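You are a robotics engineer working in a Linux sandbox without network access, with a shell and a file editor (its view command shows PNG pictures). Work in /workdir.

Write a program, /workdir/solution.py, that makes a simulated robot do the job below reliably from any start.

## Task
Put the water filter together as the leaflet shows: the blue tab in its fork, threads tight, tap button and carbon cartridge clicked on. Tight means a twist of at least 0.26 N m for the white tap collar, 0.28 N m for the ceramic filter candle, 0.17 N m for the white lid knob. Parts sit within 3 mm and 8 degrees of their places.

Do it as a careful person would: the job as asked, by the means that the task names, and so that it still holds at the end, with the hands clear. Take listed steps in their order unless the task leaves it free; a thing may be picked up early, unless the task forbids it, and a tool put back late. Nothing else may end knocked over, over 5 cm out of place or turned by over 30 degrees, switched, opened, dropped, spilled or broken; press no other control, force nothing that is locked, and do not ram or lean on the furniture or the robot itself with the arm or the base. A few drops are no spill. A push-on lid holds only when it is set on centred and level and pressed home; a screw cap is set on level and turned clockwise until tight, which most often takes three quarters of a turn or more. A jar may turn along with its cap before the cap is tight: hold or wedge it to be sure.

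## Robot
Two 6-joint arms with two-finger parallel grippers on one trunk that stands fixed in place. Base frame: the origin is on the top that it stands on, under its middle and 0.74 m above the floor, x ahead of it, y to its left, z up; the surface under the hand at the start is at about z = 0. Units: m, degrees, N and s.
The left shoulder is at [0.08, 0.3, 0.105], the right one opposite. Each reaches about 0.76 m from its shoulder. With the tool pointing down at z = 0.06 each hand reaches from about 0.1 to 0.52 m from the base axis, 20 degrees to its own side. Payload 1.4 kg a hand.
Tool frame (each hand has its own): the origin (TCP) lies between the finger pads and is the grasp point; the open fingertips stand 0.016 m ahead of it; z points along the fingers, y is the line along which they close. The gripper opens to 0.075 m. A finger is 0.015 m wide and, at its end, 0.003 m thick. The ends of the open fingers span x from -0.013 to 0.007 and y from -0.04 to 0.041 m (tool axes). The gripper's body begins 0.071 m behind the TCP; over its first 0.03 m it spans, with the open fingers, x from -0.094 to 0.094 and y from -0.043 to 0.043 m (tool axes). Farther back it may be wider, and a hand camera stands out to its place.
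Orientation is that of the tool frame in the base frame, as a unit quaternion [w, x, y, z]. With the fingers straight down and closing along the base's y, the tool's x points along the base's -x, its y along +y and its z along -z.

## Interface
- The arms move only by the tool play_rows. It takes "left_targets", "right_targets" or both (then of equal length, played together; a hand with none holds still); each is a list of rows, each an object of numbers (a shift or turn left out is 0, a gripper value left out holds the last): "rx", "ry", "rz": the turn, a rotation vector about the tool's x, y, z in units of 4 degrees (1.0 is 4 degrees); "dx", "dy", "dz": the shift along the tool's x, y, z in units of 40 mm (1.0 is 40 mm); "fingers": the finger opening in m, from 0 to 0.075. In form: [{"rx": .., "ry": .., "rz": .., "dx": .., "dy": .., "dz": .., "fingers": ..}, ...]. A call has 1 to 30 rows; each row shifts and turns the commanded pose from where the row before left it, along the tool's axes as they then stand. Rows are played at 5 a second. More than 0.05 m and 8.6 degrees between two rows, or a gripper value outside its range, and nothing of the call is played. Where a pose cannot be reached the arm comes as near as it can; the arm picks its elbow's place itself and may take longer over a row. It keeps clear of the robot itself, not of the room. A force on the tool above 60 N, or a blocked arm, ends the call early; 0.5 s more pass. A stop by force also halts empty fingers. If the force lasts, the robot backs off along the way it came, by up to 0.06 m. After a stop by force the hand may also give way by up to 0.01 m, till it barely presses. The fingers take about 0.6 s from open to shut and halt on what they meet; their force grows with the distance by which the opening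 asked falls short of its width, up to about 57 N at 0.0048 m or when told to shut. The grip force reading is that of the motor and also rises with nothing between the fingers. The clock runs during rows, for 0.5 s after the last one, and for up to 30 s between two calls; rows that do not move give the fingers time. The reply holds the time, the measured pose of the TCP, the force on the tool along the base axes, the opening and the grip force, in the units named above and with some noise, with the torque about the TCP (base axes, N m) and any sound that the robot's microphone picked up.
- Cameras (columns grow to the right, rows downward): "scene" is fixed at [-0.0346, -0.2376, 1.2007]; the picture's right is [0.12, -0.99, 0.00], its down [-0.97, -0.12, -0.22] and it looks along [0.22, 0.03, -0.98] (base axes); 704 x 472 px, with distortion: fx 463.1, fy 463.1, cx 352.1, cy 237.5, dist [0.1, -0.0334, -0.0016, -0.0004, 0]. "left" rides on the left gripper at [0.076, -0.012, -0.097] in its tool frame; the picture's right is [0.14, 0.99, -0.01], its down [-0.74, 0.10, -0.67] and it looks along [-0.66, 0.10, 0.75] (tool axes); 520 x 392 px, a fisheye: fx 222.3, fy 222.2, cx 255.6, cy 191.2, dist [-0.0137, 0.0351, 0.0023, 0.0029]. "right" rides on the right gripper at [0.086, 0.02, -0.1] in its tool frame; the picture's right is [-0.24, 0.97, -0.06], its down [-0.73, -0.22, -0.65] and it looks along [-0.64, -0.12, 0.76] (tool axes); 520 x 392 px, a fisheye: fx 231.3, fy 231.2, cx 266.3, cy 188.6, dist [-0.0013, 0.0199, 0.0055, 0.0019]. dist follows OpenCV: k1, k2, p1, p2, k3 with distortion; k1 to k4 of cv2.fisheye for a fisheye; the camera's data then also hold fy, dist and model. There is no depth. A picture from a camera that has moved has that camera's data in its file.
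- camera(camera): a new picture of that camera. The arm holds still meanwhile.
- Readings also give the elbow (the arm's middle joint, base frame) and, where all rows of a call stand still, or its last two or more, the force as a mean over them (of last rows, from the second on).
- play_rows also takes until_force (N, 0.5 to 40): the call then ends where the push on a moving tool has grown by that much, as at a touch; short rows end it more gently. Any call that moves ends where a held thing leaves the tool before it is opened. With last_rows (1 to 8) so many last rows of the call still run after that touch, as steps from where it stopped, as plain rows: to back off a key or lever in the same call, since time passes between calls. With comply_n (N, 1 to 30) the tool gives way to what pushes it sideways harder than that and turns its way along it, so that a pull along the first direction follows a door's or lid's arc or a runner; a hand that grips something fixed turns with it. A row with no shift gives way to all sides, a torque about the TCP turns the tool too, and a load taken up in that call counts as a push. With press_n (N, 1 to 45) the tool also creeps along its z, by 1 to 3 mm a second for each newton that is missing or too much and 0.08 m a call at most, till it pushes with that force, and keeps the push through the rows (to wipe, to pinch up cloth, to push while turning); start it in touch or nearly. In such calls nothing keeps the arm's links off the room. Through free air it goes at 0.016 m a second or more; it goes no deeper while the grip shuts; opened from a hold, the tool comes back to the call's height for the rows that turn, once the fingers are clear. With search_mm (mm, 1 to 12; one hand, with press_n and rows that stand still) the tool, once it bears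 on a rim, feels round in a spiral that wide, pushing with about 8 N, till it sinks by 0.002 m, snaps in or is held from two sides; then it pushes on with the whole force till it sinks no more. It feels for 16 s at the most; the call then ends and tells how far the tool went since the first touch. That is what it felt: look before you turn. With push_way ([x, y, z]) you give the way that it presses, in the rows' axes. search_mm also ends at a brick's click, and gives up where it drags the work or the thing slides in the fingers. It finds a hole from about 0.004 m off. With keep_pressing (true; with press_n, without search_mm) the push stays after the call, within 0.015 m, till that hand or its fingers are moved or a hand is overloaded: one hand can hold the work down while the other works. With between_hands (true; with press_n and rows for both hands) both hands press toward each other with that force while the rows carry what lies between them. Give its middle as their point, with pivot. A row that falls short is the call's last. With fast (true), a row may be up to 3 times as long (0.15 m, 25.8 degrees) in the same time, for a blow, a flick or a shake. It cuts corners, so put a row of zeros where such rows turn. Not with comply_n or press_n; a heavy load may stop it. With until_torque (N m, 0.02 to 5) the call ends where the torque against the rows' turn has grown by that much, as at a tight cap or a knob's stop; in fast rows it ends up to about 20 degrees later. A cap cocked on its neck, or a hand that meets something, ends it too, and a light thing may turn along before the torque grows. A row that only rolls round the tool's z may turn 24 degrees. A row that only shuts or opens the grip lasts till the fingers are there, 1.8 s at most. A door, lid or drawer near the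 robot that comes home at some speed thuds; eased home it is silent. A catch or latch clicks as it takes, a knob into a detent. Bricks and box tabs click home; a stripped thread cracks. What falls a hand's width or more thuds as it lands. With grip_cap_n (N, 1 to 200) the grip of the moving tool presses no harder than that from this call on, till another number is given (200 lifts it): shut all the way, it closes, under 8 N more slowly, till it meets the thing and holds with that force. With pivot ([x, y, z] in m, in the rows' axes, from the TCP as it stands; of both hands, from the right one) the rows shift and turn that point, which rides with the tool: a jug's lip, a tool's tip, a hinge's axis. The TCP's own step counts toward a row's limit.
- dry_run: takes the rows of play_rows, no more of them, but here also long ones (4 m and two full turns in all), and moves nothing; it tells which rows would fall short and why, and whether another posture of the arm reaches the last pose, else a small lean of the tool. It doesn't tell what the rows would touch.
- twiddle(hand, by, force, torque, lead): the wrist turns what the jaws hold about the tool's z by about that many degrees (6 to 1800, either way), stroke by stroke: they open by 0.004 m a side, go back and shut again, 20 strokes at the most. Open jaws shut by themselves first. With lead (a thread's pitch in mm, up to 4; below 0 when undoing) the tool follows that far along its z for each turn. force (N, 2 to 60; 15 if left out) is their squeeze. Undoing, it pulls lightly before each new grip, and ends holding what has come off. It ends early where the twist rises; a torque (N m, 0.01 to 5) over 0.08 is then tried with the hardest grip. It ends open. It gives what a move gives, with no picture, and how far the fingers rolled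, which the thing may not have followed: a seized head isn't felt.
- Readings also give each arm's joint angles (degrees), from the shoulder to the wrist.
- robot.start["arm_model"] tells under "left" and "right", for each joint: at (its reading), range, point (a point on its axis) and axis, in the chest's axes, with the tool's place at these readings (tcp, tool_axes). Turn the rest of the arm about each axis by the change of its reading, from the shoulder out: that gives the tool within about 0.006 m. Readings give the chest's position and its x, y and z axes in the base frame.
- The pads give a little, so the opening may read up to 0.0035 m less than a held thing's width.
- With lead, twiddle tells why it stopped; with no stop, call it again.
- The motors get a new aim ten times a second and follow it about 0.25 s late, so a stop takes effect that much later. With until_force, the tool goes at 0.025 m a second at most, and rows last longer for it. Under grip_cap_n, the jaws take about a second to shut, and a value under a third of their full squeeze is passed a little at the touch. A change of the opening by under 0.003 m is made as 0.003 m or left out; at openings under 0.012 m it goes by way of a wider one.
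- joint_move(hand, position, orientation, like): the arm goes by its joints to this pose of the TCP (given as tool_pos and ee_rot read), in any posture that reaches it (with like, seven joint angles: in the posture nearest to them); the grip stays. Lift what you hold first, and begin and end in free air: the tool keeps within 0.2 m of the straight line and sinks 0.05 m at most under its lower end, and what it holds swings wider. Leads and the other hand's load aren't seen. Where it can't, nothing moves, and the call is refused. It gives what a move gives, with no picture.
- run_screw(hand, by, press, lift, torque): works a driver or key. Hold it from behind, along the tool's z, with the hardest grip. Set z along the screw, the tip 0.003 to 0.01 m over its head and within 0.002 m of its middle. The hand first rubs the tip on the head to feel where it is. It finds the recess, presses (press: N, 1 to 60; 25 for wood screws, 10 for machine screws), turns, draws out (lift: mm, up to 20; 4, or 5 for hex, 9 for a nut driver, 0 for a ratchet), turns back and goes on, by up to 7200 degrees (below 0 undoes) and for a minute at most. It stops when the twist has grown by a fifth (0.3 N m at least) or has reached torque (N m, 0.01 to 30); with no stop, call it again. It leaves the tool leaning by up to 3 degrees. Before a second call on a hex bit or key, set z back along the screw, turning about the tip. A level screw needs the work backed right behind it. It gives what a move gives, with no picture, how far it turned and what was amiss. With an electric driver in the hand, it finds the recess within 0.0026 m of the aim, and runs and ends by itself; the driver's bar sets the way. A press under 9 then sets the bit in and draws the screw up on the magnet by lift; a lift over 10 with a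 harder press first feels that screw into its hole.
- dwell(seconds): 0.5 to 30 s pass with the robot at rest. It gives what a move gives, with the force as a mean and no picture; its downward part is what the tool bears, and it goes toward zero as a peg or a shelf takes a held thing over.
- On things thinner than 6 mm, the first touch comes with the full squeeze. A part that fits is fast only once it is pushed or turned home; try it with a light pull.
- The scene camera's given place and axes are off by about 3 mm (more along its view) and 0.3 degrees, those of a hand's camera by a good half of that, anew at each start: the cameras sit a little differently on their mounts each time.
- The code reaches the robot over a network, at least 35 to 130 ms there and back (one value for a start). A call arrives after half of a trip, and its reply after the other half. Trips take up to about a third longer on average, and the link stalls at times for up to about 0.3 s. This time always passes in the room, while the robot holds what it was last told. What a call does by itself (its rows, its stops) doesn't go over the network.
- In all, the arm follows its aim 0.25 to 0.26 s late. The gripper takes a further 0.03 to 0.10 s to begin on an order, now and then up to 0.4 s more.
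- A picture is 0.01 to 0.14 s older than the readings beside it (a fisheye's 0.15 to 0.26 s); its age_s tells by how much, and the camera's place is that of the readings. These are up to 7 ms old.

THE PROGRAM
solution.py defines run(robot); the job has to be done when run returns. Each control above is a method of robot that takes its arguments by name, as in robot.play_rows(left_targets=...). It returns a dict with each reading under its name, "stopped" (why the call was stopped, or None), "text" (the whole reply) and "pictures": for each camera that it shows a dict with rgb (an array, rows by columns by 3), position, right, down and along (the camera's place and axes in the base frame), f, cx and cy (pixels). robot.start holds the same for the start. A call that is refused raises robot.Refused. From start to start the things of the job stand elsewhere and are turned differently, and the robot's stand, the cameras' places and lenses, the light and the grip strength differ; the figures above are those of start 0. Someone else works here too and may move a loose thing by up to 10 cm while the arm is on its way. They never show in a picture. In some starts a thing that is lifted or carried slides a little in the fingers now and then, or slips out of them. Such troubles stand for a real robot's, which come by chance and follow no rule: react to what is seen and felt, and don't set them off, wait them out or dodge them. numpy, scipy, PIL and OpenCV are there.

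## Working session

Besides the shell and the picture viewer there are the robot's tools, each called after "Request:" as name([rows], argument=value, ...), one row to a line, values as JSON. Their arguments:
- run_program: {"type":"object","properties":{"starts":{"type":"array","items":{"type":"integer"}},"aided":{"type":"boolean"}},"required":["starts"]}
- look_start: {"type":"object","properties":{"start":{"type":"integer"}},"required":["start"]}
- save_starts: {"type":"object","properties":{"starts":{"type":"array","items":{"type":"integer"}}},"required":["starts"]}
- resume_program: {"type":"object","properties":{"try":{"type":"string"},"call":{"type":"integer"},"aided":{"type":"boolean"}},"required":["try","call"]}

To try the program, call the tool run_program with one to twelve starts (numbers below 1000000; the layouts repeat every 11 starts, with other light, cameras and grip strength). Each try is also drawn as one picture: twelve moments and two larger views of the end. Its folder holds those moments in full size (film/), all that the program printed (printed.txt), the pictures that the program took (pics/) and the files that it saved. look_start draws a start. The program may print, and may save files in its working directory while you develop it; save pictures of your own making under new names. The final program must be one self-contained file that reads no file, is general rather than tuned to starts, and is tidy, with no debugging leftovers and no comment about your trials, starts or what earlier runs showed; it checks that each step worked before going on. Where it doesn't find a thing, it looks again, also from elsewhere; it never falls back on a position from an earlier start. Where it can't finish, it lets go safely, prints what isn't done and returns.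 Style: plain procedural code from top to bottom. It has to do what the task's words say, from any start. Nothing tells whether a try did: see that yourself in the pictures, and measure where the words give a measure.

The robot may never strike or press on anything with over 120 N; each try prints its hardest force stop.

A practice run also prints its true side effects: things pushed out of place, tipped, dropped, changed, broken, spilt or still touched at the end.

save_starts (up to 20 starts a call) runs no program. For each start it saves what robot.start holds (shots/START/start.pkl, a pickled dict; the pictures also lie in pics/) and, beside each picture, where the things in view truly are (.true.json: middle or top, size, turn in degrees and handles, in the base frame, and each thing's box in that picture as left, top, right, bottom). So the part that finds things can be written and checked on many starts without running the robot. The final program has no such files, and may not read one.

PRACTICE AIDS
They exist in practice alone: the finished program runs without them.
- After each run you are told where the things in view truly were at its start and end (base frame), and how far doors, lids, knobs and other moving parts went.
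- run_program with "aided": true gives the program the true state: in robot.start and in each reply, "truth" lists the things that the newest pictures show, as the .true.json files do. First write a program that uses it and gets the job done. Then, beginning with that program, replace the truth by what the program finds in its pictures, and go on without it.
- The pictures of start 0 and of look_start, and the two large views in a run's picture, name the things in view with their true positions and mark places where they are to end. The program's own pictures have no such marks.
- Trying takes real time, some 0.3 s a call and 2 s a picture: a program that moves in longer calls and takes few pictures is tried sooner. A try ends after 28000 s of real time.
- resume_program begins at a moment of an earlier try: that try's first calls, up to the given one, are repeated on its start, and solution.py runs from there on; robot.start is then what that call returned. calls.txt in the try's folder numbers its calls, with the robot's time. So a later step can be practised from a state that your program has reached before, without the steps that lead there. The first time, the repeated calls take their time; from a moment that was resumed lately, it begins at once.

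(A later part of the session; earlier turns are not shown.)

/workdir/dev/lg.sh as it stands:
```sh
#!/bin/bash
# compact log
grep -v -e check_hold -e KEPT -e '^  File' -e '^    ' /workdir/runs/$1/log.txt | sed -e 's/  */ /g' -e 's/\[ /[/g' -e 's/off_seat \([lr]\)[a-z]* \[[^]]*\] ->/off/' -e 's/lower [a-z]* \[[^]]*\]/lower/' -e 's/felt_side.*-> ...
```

```bash
cd /workdir && dev/lg.sh 035_start4 135 | grep -v -e 'bear 7 0 ' -e go_above -e 'base est' -e side | sed 's/\[(\[.*//' ; dev/lg.sh 035_start2 135 | grep -e lower -e ' off' -e 'bear 24' -e STEP; dev/lg.sh 035_start3 135;  dev/lg.sh 035_start5 135
```

```text
[5|10] survey {'lid': (1, 0.4, 0.45, [(86.8, (view) -> None missing []
[5|10] === STEP 6 ('deck', 0)
[5|10] next_carry deck [374.1 134.9 107.1] -> (deck[437. -59. 0.] plan(left w0 t28 20>20 sFalse m32) None)
[21|62] grip left deck 57 0 -> None F[-0.7 1.4 -0.6] T[0.07, -0.05, -0.02] o15.4 z37.0
[24|68] off [-2.8 -0.7 24. -0.3 0.3 0.2]
[26|70] off [-0.8 -2.1 21.9 -0.2 -0.2 -0.1]
[28|73] off [0.9 1. 19.8 0.3 -0.3 0.1]
[30|75] off [0.1 0.2 18.4 -0. 0.1 -0.2]
[31|79] lower -> 0.2 F[2.3 -0.8 -1.7] T[-0.12, 0.01, 0.02] o15.4 z144.6
[31|79] IN by readings [0. 0.8 0.2 -0.1 -0. -0.3]
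[32|79] off [-0.2 0.6 0.1 -0.1 0.1 -0.3]
[35|82] seat_check left deck [0. 0. 112.9] -> [0.9 -0.1 -0.3 -0.2 -0.2 -0.1]
[35|82] === STEP 7 ('washer', 0)
[35|82] next_carry washer [409.7 115.8 123.8] -> (washer[124. -129. -2.] plan(left w0 t24 -80>60 sFalse m20) None)
[42|94] lower 3 -> -0.2 F[0.2 -0.3 1.1] T[0.03, -0.03, 0.01] o48.3 z14.9
[43|96] grip left washer 14 0 -> None F[-0.1 -0.3 2.2] T[0.04, -0.04, 0.01] o29.1 z14.7
[46|101] off [-0.7 -1.6 33.5 0.3 -2.2 -1. ]
[48|104] off [-0.2 0.4 23.8 -0.2 0.6 0.2]
[49|107] lower -> 0.4 F[2.7 -1.7 1.6] T[0.0, 0.02, -0.01] o30.6 z142.1
[49|107] IN by readings [1. 0. 0.5 -0.2 0.3 0.2]
[50|107] off [0.2 0.4 1.1 0.3 -0.5 0.2]
[53|111] seat_check left washer [22.6 39.1 132.2] -> [0. -0. 0. 0.2 -0.2 0. ]
[53|111] === STEP 10 ('candle', 0)
[53|111] next_carry candle [410.3 116.6 129.2] -> (candle[132. 142. 16.] plan(left w0 t66 12>120 s120.0 m24) None)
[59|122] grip left candle 40 0 -> None F[0.1 -0. -0. ] T[-0.01, 0.06, -0.02] o35.4 z22.9
[62|129] off [-1. 2.8 24.5 0.7 1.4 0.3]
[64|132] off [0.9 0.4 20.6 0.2 0. -0. ]
[66|134] off [-0.2 -0.1 16.1 -0.2 0.3 -0.1]
[68|139] lower -> 6.9 F[-2.2 -2.8 5.7] T[0.05, 0.14, -0.01] o35.2 z192.4
[68|139] IN by readings [0.9 0.5 7.3 0.1 -0.6 -0.1]
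[69|139] off [-0.8 -0.2 7.9 0. 0.7 -0.1]
[71|145] bear 7 -120.0 moved [0.3 1.2 -0.9] [-0.5 0.2 -119.7] F[-1.9 -0.3 5.4] T[0.14, 0.0, 0.04] o35.2 z190.6 
[73|148] best_hand fn [20. 24. 28. 32. 36. 40. 44. 48. 52. 56. 60. 64. 68.] (0 20) 41.0 True -> (left 56.0 120.0 110.0)
[75|154] part 0.63 [-1.2 0.2 6.4 0.1 0.1] base [373.9 138.3 -2.6] -90.0 
[78|162] bear 7 -110.0 moved [-0.4 0.4 -1.5] [-0.2 0.3 -109.3] F[-0.7 0.5 4.4] T[-0.2, 0.13, 0.04] o25.9 z221.6 
[80|165] part 0.68 [-1.5 -0. 4.8 -0.1 0.2] base [372.8 137. -3.1] -89.1 
[83|174] bear 7 -110.0 moved [0.7 0.1 -1.5] [-0.2 0.1 -109.2] F[-2.4 0.7 6.5] T[0.0, 0.01, 0.05] o25.9 z222.2 
[85|178] part 0.7 [-0.6 -0.1 3.9 0.3 0.4] base [372.5 136.2 -3.4] -87.9 
[88|187] bear 7 -110.0 moved [-0.2 0.6 -0.9] [-0.4 0.2 -109.3] F[-2.7 0. 7.8] T[0.12, -0.01, 0.04] o25.9 z222.8 
[90|190] part 0.68 [0.1 0.3 3.3 0.4 0.5] base [372.4 136.1 -3.5] -87.8 
[93|199] bear 7 -110.0 moved [-0.1 0.7 -1.5] [-0.4 -0.2 -109.2] F[-1.7 -0.1 6.5] T[0.24, 0.09, 0.08] o26.1 z222.7 
[95|202] part 0.69 [0.3 0.3 2.9 0.3 0.5] base [372.6 136.6 -3.5] -89.5 
[98|211] bear 7 -110.0 moved [-0.2 0.8 -1.2] [0.1 0.6 -109.5] F[-2.7 1.1 6.8] T[-0.02, 0.01, 0.06] o25.9 z222.6 
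[100|215] part 0.72 [0.4 0.3 2.3 0.2 0.3] base [372.8 137.3 -3.3] -90.7 
[103|223] bear 7 -110.0 moved [-0.2 1.3 -1.1] [-0.5 0. -109.2] F[-2.5 0.9 6.3] T[0.12, 0.02, 0.06] o25.8 z222.9 
[105|227] part 0.72 [-0.3 0.4 1.3 -0.1 0.1] base [372.6 137.7 -3.2] -91.6 
[108|236] bear 7 -110.0 moved [1.1 1. -1.6] [-0.1 0.1 -109.3] F[-1.1 0.5 7.8] T[0.05, 0.12, 0.05] o25.9 z221.5 
[110|239] part 0.67 [-0.7 0.3 0.1 0.1 0.2] base [372.8 138.4 -3.2] -91.6 
[113|243] >> stopped in row 15 (left hand): the torque grew by the amount asked; the commanded pose is now the measured one | stopped i
[113|247] bear 7 -110.0 moved [0.6 -0. 0.1] [-0.6 -0.7 -108. ] F[0.4 0.7 3.7] T[0.1, -0.21, 0.06] o25.6 z224.3 
[115|249] part 0.67 [-0.5 0.6 -0.8 -0.1 0.3] base [372.9 137.5 -3. ] -91.7 
[118|253] >> stopped in row 2 (left hand): the torque grew by the amount asked; the commanded pose is now the measured one | stopped in
[118|254] bear 7 -110.0 moved [1.3 0.9 1.5] [0.2 -0.6 -1.1] F[-1.9 3.5 -0.7] T[-0.11, -0.12, -0.27] o26.2 z224.0 
[119|255] bear 24 -0.0 moved [-2.5 1.3 -9.6] [1. 1.2 -0.2] F[-2.9 -3. 22.4] T[0.15, -0.24, -0.03] o26.2 z214.4 [0. 1. 1. 7. -9. -0.]
[120|257] bear 24 -3.5 moved [-0.1 0.4 -0.6] [-0.2 -0.4 -2.4] F[-3.4 -1.5 21.6] T[-0.08, -0.22, 0.25] o25.9 z213.8 [0. 1. 1. 8. -8. -0.
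[121|258] bear 24 -2.8 moved [0.1 0.7 -0.5] [-0.6 -0.2 -2.4] F[-3.4 -3.4 23.9] T[-0.05, -0.12, 0.36] o26.2 z213.2 [0. 1. 1. 8. -8. -0.]
[122|259] bear 24 -1.6 moved [-0. 0.1 0.1] [-0.1 -0. -1. ] F[-2.7 -3.5 21.9] T[-0.07, -0.2, 0.52] o26.2 z213.4 [0. 1. 1. 9. -8. -0.]
[125|263] seat_check left candle [22.6 39.1 138. ] -> [-0.1 0.3 -0.4 0. 0.3 -0. ]
[125|263] === STEP 13 ('sleeve', 0)
[125|263] next_carry sleeve [410.9 116.7 122.9] -> (sleeve[243. -235. -3.] plan(left w0 t44 -70>60 sFalse m34) None)
[131|274] grip left sleeve 8 0 -> None F[0.3 -0.4 0.4] T[0.0, 0.03, -0.03] o43.5 z56.5
[134|279] off [1. 1.2 113.4 -0. 0.3 -0.3]
[136|282] off [-0.5 -0.6 106.4 -0.2 0.2 0.2]
[138|284] off [0. 0.7 104.8 -0.2 0.1 0.2]
[140|287] off [0.1 -0.2 102.8 0.1 0.1 -0.4]
[142|297] lower -> 0.3 F[0.5 -0.2 3.3] T[0.02, 0.02, 0.02] o43.5 z181.6
[142|297] IN by readings [3.9 0.2 0.4 0.1 -1.1 -0.2]
[143|297] off [1.8 0.5 1. 0.2 0.7 -0.2]
[146|300] seat_check left sleeve [22.6 39.1 131.3] -> [0. 0.8 1.4 -0.2 0.2 -0. ]
real 445 cpu 49 {'play_rows': [54, 120, 164], 'camera': [40, 32, 0], 'play_rows+load': [21, 49, 52], 'play_rows+press+load': [8, 52, 28
[5|11] === STEP 6 ('deck', 0)
[24|66] off [2.3 -3. 29.9 0.3 -0.2 0.1]
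[26|69] off [0.2 0.8 21.6 0.2 -0.2 -0. ]
[28|72] off [-0.6 0.1 20.7 -0. 0.3 0.1]
[29|76] lower -> 0.1 F[1.7 3.5 0.7] T[-0.22, -0.03, -0.03] o14.3 z134.7
[30|76] off [0.2 0.7 -0.1 0.2 0.2 0.1]
[33|79] === STEP 7 ('washer', 0)
[52|111] lower 3 -> 0.5 F[-0.5 0.7 4.4] T[0.2, -0.13, 0.05] o45.9 z15.5
[56|118] off [0.7 -0.4 32.6 0.1 -1.5 -0.3]
[58|120] off [-1.4 0.2 23.8 -0.1 0.1 0.4]
[60|122] off [0.5 0.9 22.2 -0.1 0. 0.2]
[62|125] off [-0.3 -0. 22.6 -0.1 -0.1 0.1]
[63|129] lower -> -1.8 F[2. -2. 2.5] T[-0.01, -0.01, -0.01] o28.7 z133.4
[64|129] off [1.2 0.5 -0.8 -0.1 -0.9 -0.2]
[67|132] === STEP 10 ('candle', 0)
[78|153] off [-1.5 1.9 27. -0.2 1.1 -0.4]
[80|156] off [0.1 -0.2 20.1 0.2 0. 0. ]
[82|161] lower -> 5.4 F[1.7 0.2 5. ] T[-0.21, 0.14, -0.04] o32.9 z181.4
[83|161] off [0.3 -0.7 7.2 -0.1 0.4 0.2]
[123|256] bear 24 -0.0 moved [-2.4 1.1 -11.9] [-1. 0.9 0.9] F[-1.4 -1.5 21.3] T[0.2, -0.2, 0.12] o24.4 z198.0 [0. 2. 1. 9. -9. 0.]
[124|257] bear 24 -3.5 moved [-0.3 1.9 -2. ] [-0.3 1. -2.4] F[-0.6 -2.6 22.7] T[0.03, -0.02, 0.28] o24.4 z196.1 [0. 2. 1. 8. -10. 0.]
[125|258] bear 24 -2.4 moved [0.1 -0.1 0.1] [-0.2 -0.2 -2.2] F[-0.3 -2.7 22.7] T[0.0, 0.08, 0.4] o24.4 z196.2 [0. 2. 1. 7. -10. 0.]
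[126|260] bear 24 -1.5 moved [0.1 -0. -0.1] [-0. 0.1 -1.7] F[0.1 -2.8 23. ] T[-0.03, 0.05, 0.41] o24.4 z196.1 [0. 2. 1. 7. -11. 0.]
[127|261] bear 24 -1.5 moved [0.1 0. -0.1] [0.1 0.4 -1.3] F[-0.6 -3.4 22.7] T[0.08, 0.16, 0.42] o24.4 z196.1 [0. 2. 1. 6. -11. 0.]
[130|264] === STEP 13 ('sleeve', 0)
[140|287] off [1.2 1.4 115. -0.2 0.3 -0.4]
[142|289] off [-2.5 -0.7 105.8 0.1 0.9 0.2]
[144|292] off [-0.5 -0.2 104.1 -0.2 -0.2 0.1]
[147|303] lower -> 0.6 F[-2. 1. 6.1] T[0.14, 0.05, 0.07] o40.5 z171.6
[148|303] off [1.4 0.6 1.4 -0. 0.2 -0.9]
[10|40] survey {'lid': (1, 0.4, 0.45, [(86.8, (view) -> None missing []
[10|40] === STEP 0 ('seal', 0)
[10|40] next_carry seal [325.3 -62.7 67.5] -> (seal[142. -316. 0.] plan(right w0 t-32 -30>-70 sFalse m14) [240. -320. 0.])
[13|54] go_above seal[135. -318. -0.] plan(right w0 t-32 -30>-70 sFalse m14) -> False
seal: no hand can bring the seal to its place
[20|66] survey (seal) -> None missing ['washer', 'mineral']
seal: no hand can bring the seal to its place
Traceback (most recent call last):
<run_path>.Trouble: the seal could not be fitted
real 100 cpu 40 {'play_rows': [16, 37, 66], 'camera': [4, 4, 0]}
[5|10] survey {'lid': (1, 0.4, 0.45, [(86.8, (view) -> None missing []
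[5|10] === STEP 0 ('seal', 0)
[5|10] next_carry seal [275.4 255.4 62.1] -> (seal[484. -208. 0.] plan(right w0 t40 10>170 sFalse m23) None)
[16|56] calibrate right -> None base est [380.9 239.2 -1.2] -97.4 size 0.872 true [354. 237. 49.] tilt 0 yaw -97.0 [-0.008, 0.106]
[20|62] go_above seal[482. -212. -5.] plan(right w0 t40 10>170 sFalse m23) -> True
[25|68] lower 3 -> 0.4 F[-3.4 -0.2 7.3] T[-0.17, 0.05, -0.07] o42.0 z11.3
[26|70] grip right seal 0 0 -> None F[-4.5 -1.1 7.1] T[-0.02, -0.03, 0.0] o25.3 z11.2
[29|76] off [-7.7 -6. 22.4 -0. 19.1 0.1]
[31|79] off [1.3 6. 33.3 0.5 -1.7 -0.2]
[33|81] off [-4.9 -0. 31.9 1.1 -4.5 0.3]
[35|84] off [-3.2 -0.3 32.3 1.7 -4.3 -0.1]
[39|91] best_hand fn (8 14 20 28 36 44) (0 32) 23.2 False -> (right 44 170.0 0.0)
[47|103] lower 6 -> 10.2 F[-1.3 -3.5 7.6] T[-0.03, 0.06, 0.03] o20.0 z87.4
[48|104] bear 12 0 moved [0.3 -1.9 -2.5] [-1.1 0.6 -0.2] F[-1.8 -3.4 12.1] T[0.06, 0.1, 0.0] o20.0 z85.1 [-0. 1. 1. 6. 2. -0.]
[49|106] bear 20 0 moved [0.1 -2.3 -3.3] [-0.5 0.1 -0.3] F[-2.3 -1.9 19. ] T[0.15, 0.19, 0.03] o20.0 z81.8 [-0. 2. 1. 10. 3. -1.]
[52|109] seat_check right seal [0. -124.1 71.5] -> None
seal: the seal is not in its place
[60|126] survey (seal) -> None missing ['washer', 'mineral']
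[60|126] next_carry seal [276. 256.5 57.8] -> (seal[483. -173. -5.] plan(right w0 t40 20>170 sFalse m23) None)
[65|145] go_above seal[479. -174. -5.] plan(right w0 t40 20>170 sFalse m23) -> True
[68|149] lower 3 -> 0.2 F[-3.5 -1.6 6.2] T[0.14, 0.03, 0.04] o42.0 z11.2
[69|151] grip right seal 0 0 -> None F[-1.6 -0.6 3.8] T[-0.05, 0.07, 0.0] o25.0 z11.2
seal: the seal does not show in the fingers
Traceback (most recent call last):
<run_path>.Trouble: the seal could not be fitted
real 171 cpu 44 {'play_rows': [38, 65, 119], 'camera': [18, 16, 0], 'play_rows+press': [6, 10, 12], 'play_rows+load': [10, 16, 25]}
```

View /workdir/runs/035_start5/fits00.jpg

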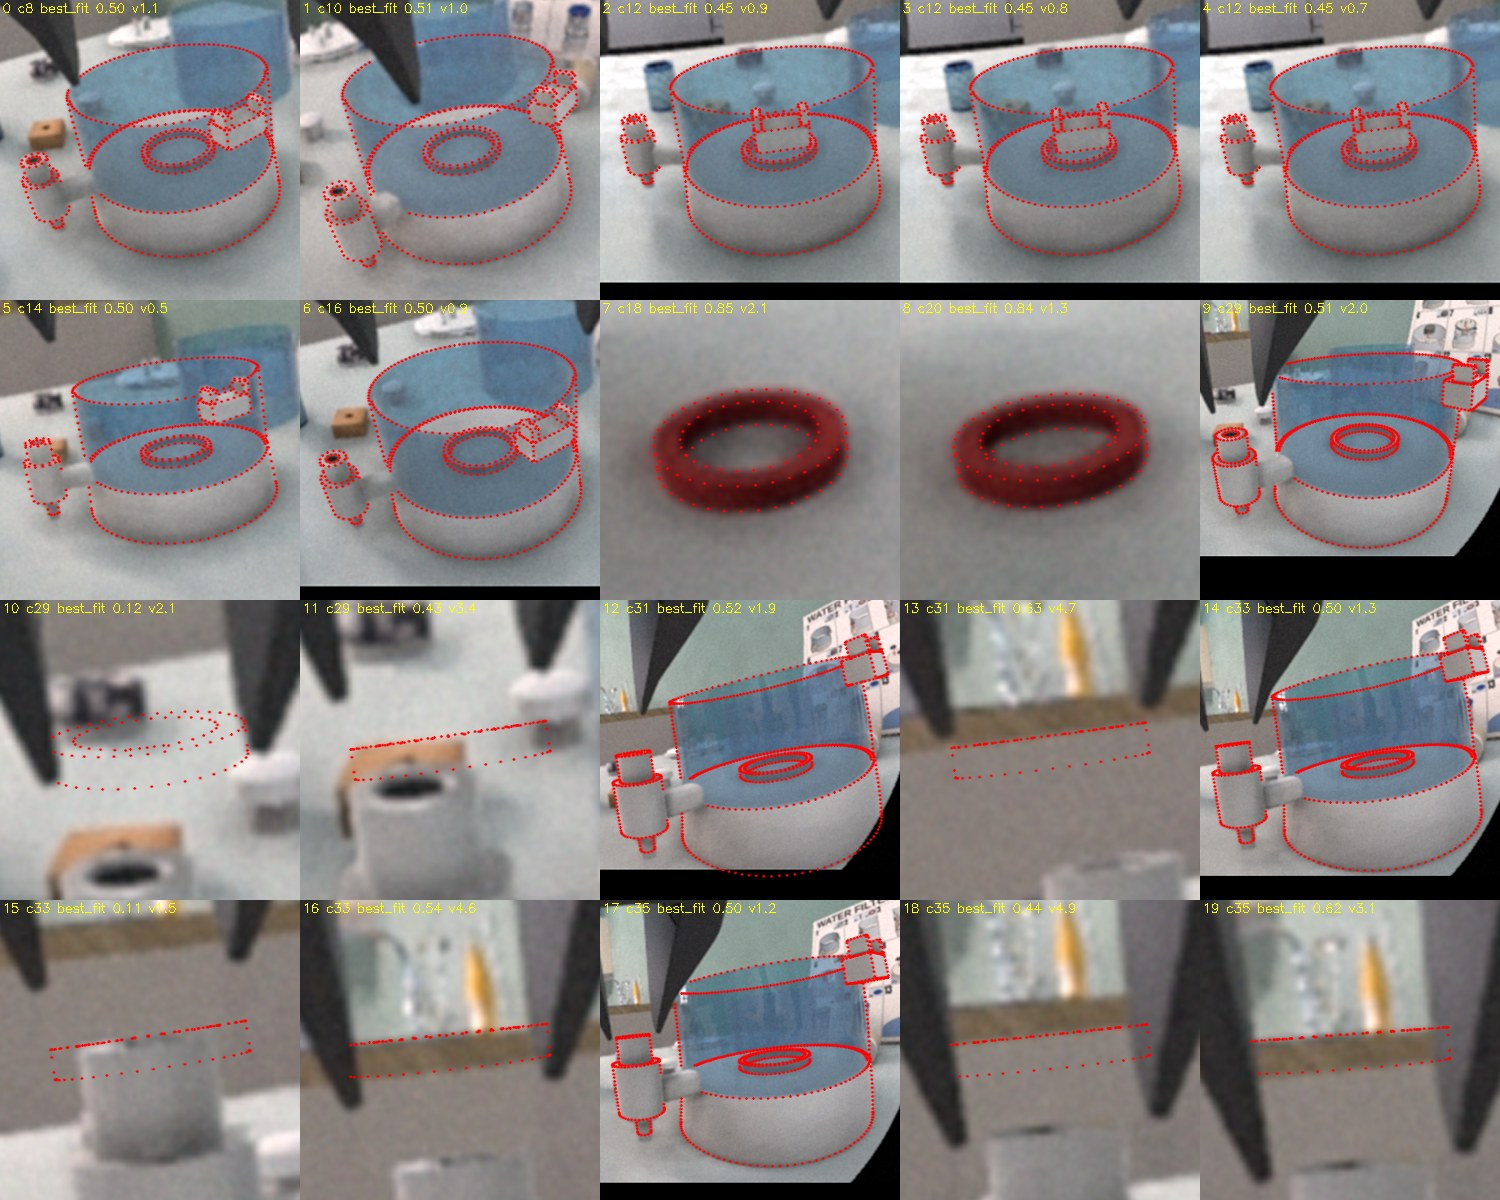

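```bash
cd /workdir && grep -l "cell{n}.pkl','wb'" /tmp/*.py | head -1 | xargs cat; ls runs/035_start3/pics; grep check_hold runs/035_start5/log.txt
```

```text
exec(open('/workdir/dev/scn.py').read());exec(open('/workdir/src/z_run.py').read())
for n in map(int,sys.argv[1:]):
    S=load(n);V=[];cell.clutter=[]
    for reply,pic in((S['start'],S['start']['pictures']['scene']),(S['reply'],S['scene'])):
        note(reply);V.append(overview(prepare(pic)))
    find_things(V);cell.base=[t for t in cell.things if t.kind=='base'][0]
    pickle.dump({k:v for k,v in vars(cell).items() if k not in('robot','reply')},open(f'/tmp/cell{n}.pkl','wb'))
    im=np.clip(from_above(V[1],V[1].rgb)*200,0,255).astype(np.uint8);im[cell.clutter[0]['map']==0,1]//=3;im[cell.clutter[1]['map']==0,2]//=4;im[~cell.bare,0]//=2
    cv2.imwrite(f'/tmp/clut{n}.png',im[::-1,::-1,::-1]);print(n,[k for k in MARKS if missing(k)])
000_left.json
000_left.png
000_right.json
000_right.png
000_scene.json
000_scene.png
006_scene.json
006_scene.png
012_scene.json
012_scene.png
017_right.json
017_right.png
026_scene.json
026_scene.png
[29|76] check_hold view -> fit(0.43 v3.4) slid [ 0.  0. -0. -0. -0. -0.]
[31|79] check_hold view -> fit(0.63 v4.7) slid [ 0.6  0.3  5.5  0.7 -1.8  0. ]
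[33|81] check_hold view -> fit(0.54 v4.6) slid [ 0. -0.  0.  0. -0.  0.]
[35|84] check_hold view -> fit(0.62 v3.1) slid [-0. -0. -0. -0.  0. -0.]
[72|156] check_hold view -> None slid [ 0.  0.  0.  0. -0.  0.]
```

```bash
cd /workdir && grep -n -i "seal" exp/e[3-9].py exp/e1[0-2].py exp/e2[0-2].py | cut -c1-200 | head -20; grep -h -A14 "STEP 0" runs/023_start6/printed.txt | cut -c1-170; sed -n '/grip.*seal/,/STEP 1/p' runs/023_start6/printed.txt | cut -c1-170 | tail -22
```

```text
exp/e3.py:3:    kind='seal'
exp/e4.py:2:    restore(robot,'/workdir/runs/011_start6/seal.pkl');base=the('base');arm=cell.arms[1]
exp/e4.py:3:    base.shape=SHAPES['base'];s=size_of(base.pose);seat=seat_of('seal')
exp/e4.py:4:    thing=SimpleNamespace(kind='seal',shape=SHAPES['seal'])
exp/e4.py:12:        if z in(88,79,72): snap(arm);show('seal')
exp/e4.py:15:    seated(arm,thing,base,seat);merge(thing,base,seat);keep('seal.pkl')
exp/e5.py:2:    restore(robot,'/workdir/runs/012_start6/seal.pkl');base=the('base')
[10|33] === STEP 0 seal
[10|33] next_carry seal [247.5 -19.9  69.4] -> (seal[173.   5.   0.] plan(right w0 t20 70>100 sFalse m28) None)
[22|56] calibrate right -> None base est [364.9  -0.   -0.2] -78.1 size 0.965 true [341. -16.  61.] tilt 0 yaw -78.0 [-0.001, 0.124]
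[26|61] go_above seal[172.   1.  -0.] plan(right w0 t20 70>100 sFalse m28) -> True
[29|65] press right 3 4 -> 3.9 F[-0.2 -0.3  2.4] T[0.0, 0.09, 0.03] o45.0 z16.5
[29|65] lower right [171.6   0.5  16.8] 3 -> -0.3 F[-0.2 -0.3  2.4] T[0.0, 0.09, 0.03] o45.0 z16.5
[30|67] grip right seal 0 0 -> None F[0.1 0.3 2.8] T[-0.02, 0.05, 0.01] o28.2 z16.6
[33|72] check_hold view -> fit(0.71 v0.5) slid [-0.  -0.2 -0.3 -0.  -0.5  0. ]
[35|73] check_hold view -> fit(0.69 v0.4) slid [-0.  -0.2 -0.2 -0.1 -0.6  0. ]
[37|74] check_hold view -> fit(0.69 v0.5) slid [-0.  -0.2 -0.2 -0.1 -0.4  0. ]
[37|74] align plan(right w0 t20 70>100 sFalse m28) [   0.  -124.4   71.5] 22.6 -> [247.4 -24.4  86.4] off [-0.1  0.4 22.3] lean 0.4
[40|79] KEPT p0.pkl
[40|79] best_hand fn (8 14 20 28 36 44) (0 32) 23.2 False -> (right 20 130.0 0.0)
[47|89] press right 6 13 -> 15.5 F[ 0.1 -0.1  3.2] T[-0.02, 0.01, 0.05] o22.0 z96.3
[48|90] press right 6 5 -> 4.2 F[-0.3 -0.5  4.3] T[0.02, -0.04, -0.02] o22.0 z92.1
[30|67] grip right seal 0 0 -> None F[0.1 0.3 2.8] T[-0.02, 0.05, 0.01] o28.2 z16.6
[33|72] check_hold view -> fit(0.71 v0.5) slid [-0.  -0.2 -0.3 -0.  -0.5  0. ]
[35|73] check_hold view -> fit(0.69 v0.4) slid [-0.  -0.2 -0.2 -0.1 -0.6  0. ]
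[37|74] check_hold view -> fit(0.69 v0.5) slid [-0.  -0.2 -0.2 -0.1 -0.4  0. ]
[37|74] align plan(right w0 t20 70>100 sFalse m28) [   0.  -124.4   71.5] 22.6 -> [247.4 -24.4  86.4] off [-0.1  0.4 22.3] lean 0.4
[40|79] KEPT p0.pkl
[40|79] best_hand fn (8 14 20 28 36 44) (0 32) 23.2 False -> (right 20 130.0 0.0)
[47|89] press right 6 13 -> 15.5 F[ 0.1 -0.1  3.2] T[-0.02, 0.01, 0.05] o22.0 z96.3
[48|90] press right 6 5 -> 4.2 F[-0.3 -0.5  4.3] T[0.02, -0.04, -0.02] o22.0 z92.1
[49|92] press right 6 4 -> 0.1 F[ 0.  -0.1  7.5] T[-0.1, 0.04, 0.01] o22.0 z92.0
[49|92] lower right [247.6 -24.6  90.7] 6 -> 1.4 F[ 0.  -0.1  7.5] T[-0.1, 0.04, 0.01] o22.0 z92.0
[50|93] press right 12 5 [ 0.1  0.  -1. ] -> 0.8 F[-0.6 -0.2 12.6] T[-0.16, 0.06, -0.03] o22.0 z91.2
[51|95] press right 20 5 [ 0.1  0.  -1. ] -> 0.7 F[-2.  -2.5 19.2] T[-0.16, 0.08, 0.01] o22.0 z90.5
[55|98] seat_check right seal [   0.  -124.4   71.5] -> [ 0.1  0.1  0.8  0.6  0.2 -0. ]
[55|98] base est [365.2   0.7   0.2] -78.2 size 0.967 true [341. -16.  61.] tilt 0 yaw -78.0 [-0.001, 0.124] [(array([247., -29.,  73.]), 0, -110.0, [0.07, 0.075])]
[55|98] KEPT s1.pkl
[55|98] === STEP 1 spindle
```

```bash
cd /workdir && ls && wc -l src/*.py dev/* && cat src/a_geom.py src/b_bodies.py
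```

```text
__pycache__
dev
exp
old
pics
runs
shots
solution.py
src
start0
    86 src/a_geom.py
   122 src/b_bodies.py
   171 src/c_vision.py
    70 src/d_shapes.py
   117 src/e_arm.py
   196 src/f_motion.py
   137 src/g_look.py
   241 src/h_scene.py
   172 src/i_plan.py
   136 src/j_hands.py
   220 src/k_build.py
    68 src/z_run.py
    62 dev/ba.py
     7 dev/base.py
    29 dev/bundle.py
    22 dev/cam.py
   118 dev/hooks.py
    44 dev/kin.py
     3 dev/lg.sh
    14 dev/lib.py
     2 dev/mk.sh
    34 dev/mv.py
    34 dev/par.py
    12 dev/proj.py
     7 dev/scn.py
    29 dev/shapes0.py
    11 dev/sheet.py
    74 dev/shp.py
  2238 total
"""Puts the water filter together in the leaflet's order. Lengths are in mm, angles in degrees."""
from types import SimpleNamespace

import cv2
import numpy as np
from numpy.linalg import inv
from scipy import ndimage
from scipy.spatial import ConvexHull
from scipy.spatial.transform import Rotation
from scipy.special import expit

UP = np.array([0.0, 0.0, 1.0])
cell = SimpleNamespace()  # the robot, its arms, the things on the table and what is known of them


class Trouble(Exception):
    """A step did not work out."""


class Lost(Trouble):
    """A thing is not where it was last seen."""


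# ---------------------------------------------------------------- poses
# A pose is a 4 x 4 matrix. A thing's pose also holds its size against the shapes given below.

def shift(x=0.0, y=0.0, z=0.0):
    pose = np.eye(4)
    pose[:3, 3] = x, y, z
    return pose


def spin(axis, degrees):
    """The turn about the axis "x", "y" or "z"; a stack of them for an array of angles."""
    i, j = {"x": (1, 2), "y": (2, 0), "z": (0, 1)}[axis]
    pose = np.tile(np.eye(4), np.shape(degrees) + (1, 1))
    pose[..., i, i] = pose[..., j, j] = np.cos(np.radians(degrees))
    pose[..., j, i] = np.sin(np.radians(degrees))
    pose[..., i, j] = -pose[..., j, i]
    return pose


def nudge(offset):
    """The pose with this shift (first three values) and rotation vector (last three)."""
    pose = shift(*offset[:3])
    pose[:3, :3] = cv2.Rodrigues(np.radians(np.array(offset[3:6], float)))[0]
    return pose


def offset_of(pose):
    return np.r_[pose[:3, 3], Rotation.from_matrix(pose[:3, :3]).as_rotvec(degrees=True)]


def grow(factor):
    return np.diag([factor, factor, factor, 1.0])


def size_of(pose):
    return norm(pose[:3, 0])


def apply(pose, points):
    return np.asarray(points, float) @ np.swapaxes(pose[..., :3, :3], -1, -2) + (
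        pose[:3, 3] if pose.ndim == 2 else pose[..., None, :3, 3])


def norm(vectors):
    return np.linalg.norm(vectors, axis=-1)


def wrap(degrees):
    return (degrees + 180.0) % 360.0 - 180.0


def bearing(vector):
    return np.degrees(np.arctan2(vector[..., 1], vector[..., 0]))


def lean(pose):
    return np.degrees(np.arccos(np.clip(pose[2, 2] / size_of(pose), -1, 1)))


def slopes_of(function, values):
    """The derivatives of the function by each of the values, along the last axis."""
    here = function(values)
    return np.stack([function(values + 1e-3 * step) - here for step in np.eye(len(values))], -1) * 1e3


# ---------------------------------------------------------------- shapes: lists of bodies

FAR = 60.0  # distances to a shape are known up to this
PITCH = 2.0  # of the table's map
MAP = np.stack(np.meshgrid(np.arange(-80, 800, PITCH), np.arange(-860, 920, PITCH), 0.0, indexing="ij"), -1)[:, :, 0]


def circle(radius, height, count):
    angles = np.arange(count) * 2 * np.pi / count
    return np.stack([radius * np.cos(angles), radius * np.sin(angles), np.full(count, float(height))], 1)


def lathe(profile, x=0.0, y=0.0, clear=False):
    """A body of revolution. profile: its corners, clockwise from the top; each a radius, a height, and the
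    weight of that edge where it shows as a crease and not as a contour."""
    corners = np.array(profile, float)
    (radius, top), bottom = corners[:, :2].max(0), corners[:, 1].min()
    grid = np.zeros((int((top - bottom + 2 * FAR) * 5) + 2, int((radius + FAR) * 5) + 2), np.uint8)
    cv2.fillPoly(grid, [np.round((corners[:, :2] + (0, FAR - bottom)) * 5).astype(np.int32)], 1)
    outside, within = (cv2.distanceTransform(mask, cv2.DIST_L2, 5) for mask in (1 - grid, grid))
    return {"corners": corners, "grid": (outside - np.maximum(within - 1, 0)) / 5, "pose": shift(x, y), "clear": clear,
            "low": np.array([-radius, -radius, bottom]), "high": np.array([radius, radius, top]),
            "points": np.concatenate([circle(r, z, 20) for r, z, _ in corners])}


def post(x, y, radius, top, bottom=0.0):
    return lathe([(0, top, 0), (radius, top, 1), (radius, bottom, 1), (0, bottom, 0)], x, y)


def hull(corners, weight=1.0):
    """A convex body with these corners; its sharp edges count with this weight."""
    corners = np.array(corners, float)
    body = ConvexHull(corners)
    lines = [corners[np.delete(face, k)] for i, face in enumerate(body.simplices)
             for k, j in enumerate(body.neighbors[i])
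             if j > i and weight and body.equations[i, :3] @ body.equations[j, :3] < 0.9]
    return {"planes": np.unique(body.equations.round(5), axis=0), "lines": lines, "weight": weight, "points": corners,
            "pose": np.eye(4), "clear": False, "low": corners.min(0), "high": corners.max(0)}


def box(xs, ys, zs, weight=1.0):
    return hull([(x, y, z) for x in xs for y in ys for z in zs], weight)


def heap(area, height, slope=0.0):
    """A body of this height that covers an area of the table's map, and leans away from the robot by this slope."""
    pose = np.eye(4)
    pose[0, 2] = slope
    return {"map": cv2.distanceTransform(np.uint8(~area), cv2.DIST_L2, 5) * PITCH, "pose": pose, "clear": True,
            "low": MAP[0, 0] - 20 * UP, "high": MAP[-1, -1] + height * UP}


def placed(shape, pose):
    return [dict(body, pose=pose @ body["pose"]) for body in shape]


def distances(shape, points, most=FAR):
    """How far each point lies outside the shape, up to most."""
    flat = points.reshape(-1, 3)
    nearest = np.full(len(flat), most)
    for body in shape:
        size = size_of(body["pose"])
        middle = apply(body["pose"], (body["low"] + body["high"]) / 2)
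        near = np.flatnonzero(np.abs(flat[:, 1] - middle[1]) < size * norm(body["high"] - body["low"]) / 2 + most)
        local = apply(inv(body["pose"]), flat[near])
        within = np.all((local > body["low"] - most) & (local < body["high"] + most), -1)
        near, local = near[within], local[within]
        if "planes" in body:
            found = (local @ body["planes"][:, :3].T + body["planes"][:, 3]).max(1)
        elif "map" in body:
            cells = ((local[:, :2] - body["low"][:2]) / PITCH + 0.5).astype(int).clip(0, np.array(body["map"].shape) - 1)
            found = np.maximum(body["map"][cells[:, 0], cells[:, 1]], local[:, 2] - body["high"][2])
        else:
            column = np.minimum(np.hypot(local[:, 0], local[:, 1]), body["high"][0] + FAR) * 5 + 0.5
            found = body["grid"][((local[:, 2] - body["low"][2] + FAR) * 5 + 0.5).astype(int), column.astype(int)]
        nearest[near] = np.minimum(nearest[near], found * size)
    return nearest.reshape(points.shape[:-1])


def body_outline(body, eye, spacing):
    """Pieces of a body's edges and flanks as seen from eye: each its points, directions and weight."""
    lines = [(a, b, body["weight"]) for a, b in body.get("lines", [])]
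    corners = body.get("corners", np.zeros((0, 3)))
    facing = np.arctan2(eye[1], eye[0])
    for (r0, z0, _), (r, z, weight), (r2, z2, _) in zip(np.roll(corners, 1, 0), corners, np.roll(corners, -1, 0)):
        if r > 0:
            out = apply(spin("z", np.degrees(facing)), circle(1, 0, int(np.clip(2 * np.pi * r / spacing, 10, 120))))
            before, after = ((out @ eye - r) * fall + (eye[2] - z) * run for fall, run in ((z0 - z, r - r0), (z - z2, r2 - r)))
            weights = np.where(before * after < 0, 1.0, weight)
            yield (r * out + z * UP)[weights > 0], np.cross(UP, out)[weights > 0], weights[weights > 0]
        if z - z2 > 0.5 and max(r, r2) > 0:
            cosine = (r + (r2 - r) * (eye[2] - z) / (z2 - z)) / max(np.hypot(*eye[:2]), 1e-6)
            for a in (facing + np.arccos(cosine) * side for side in (1, -1) if abs(cosine) < 1):
                out = np.array([np.cos(a), np.sin(a), 0.0])
                lines.append((r * out + z * UP, r2 * out + z2 * UP, 1.0))
    for a, b, weight in lines:
        count = int(norm(b - a) / spacing + 0.3)
        yield (a + (np.arange(count)[:, None] + 0.5) / max(count, 1) * (b - a),
               np.tile((b - a) / norm(b - a), (count, 1)), weight)


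def outline(shape, eye, pitch):
    """Points on the shape's edges and flanks, pitch apart as seen from eye, with directions and weights."""
    points, ways, weights = [], [], []
    for body in shape:
        local = apply(inv(body["pose"]), eye)
        for piece, way, weight in body_outline(body, local, pitch * norm(local - (body["low"] + body["high"]) / 2)):
            points.append(apply(body["pose"], piece))
            ways.append(way @ body["pose"][:3, :3].T)
            weights.append(np.ones(len(piece)) * weight)
    return np.concatenate(points), np.concatenate(ways), np.concatenate(weights)


def hidden(screen, points, eye, length=330):
    """Which points the screen, a shape, hides from eye."""
    length = min(norm(points - eye).max(initial=0) - 25, length)
    steps = np.r_[0.7, 1.3, np.arange(2.0, 30.0, 1.4), np.arange(30.0, length, 3.0)]
    rays = (eye - points) / norm(eye - points)[:, None]
    along = points[:, None] + rays[:, None] * steps[:, None]
    return (distances([body for body in screen if not body["clear"]], along, 0.0) < -0.15).any(1)
```

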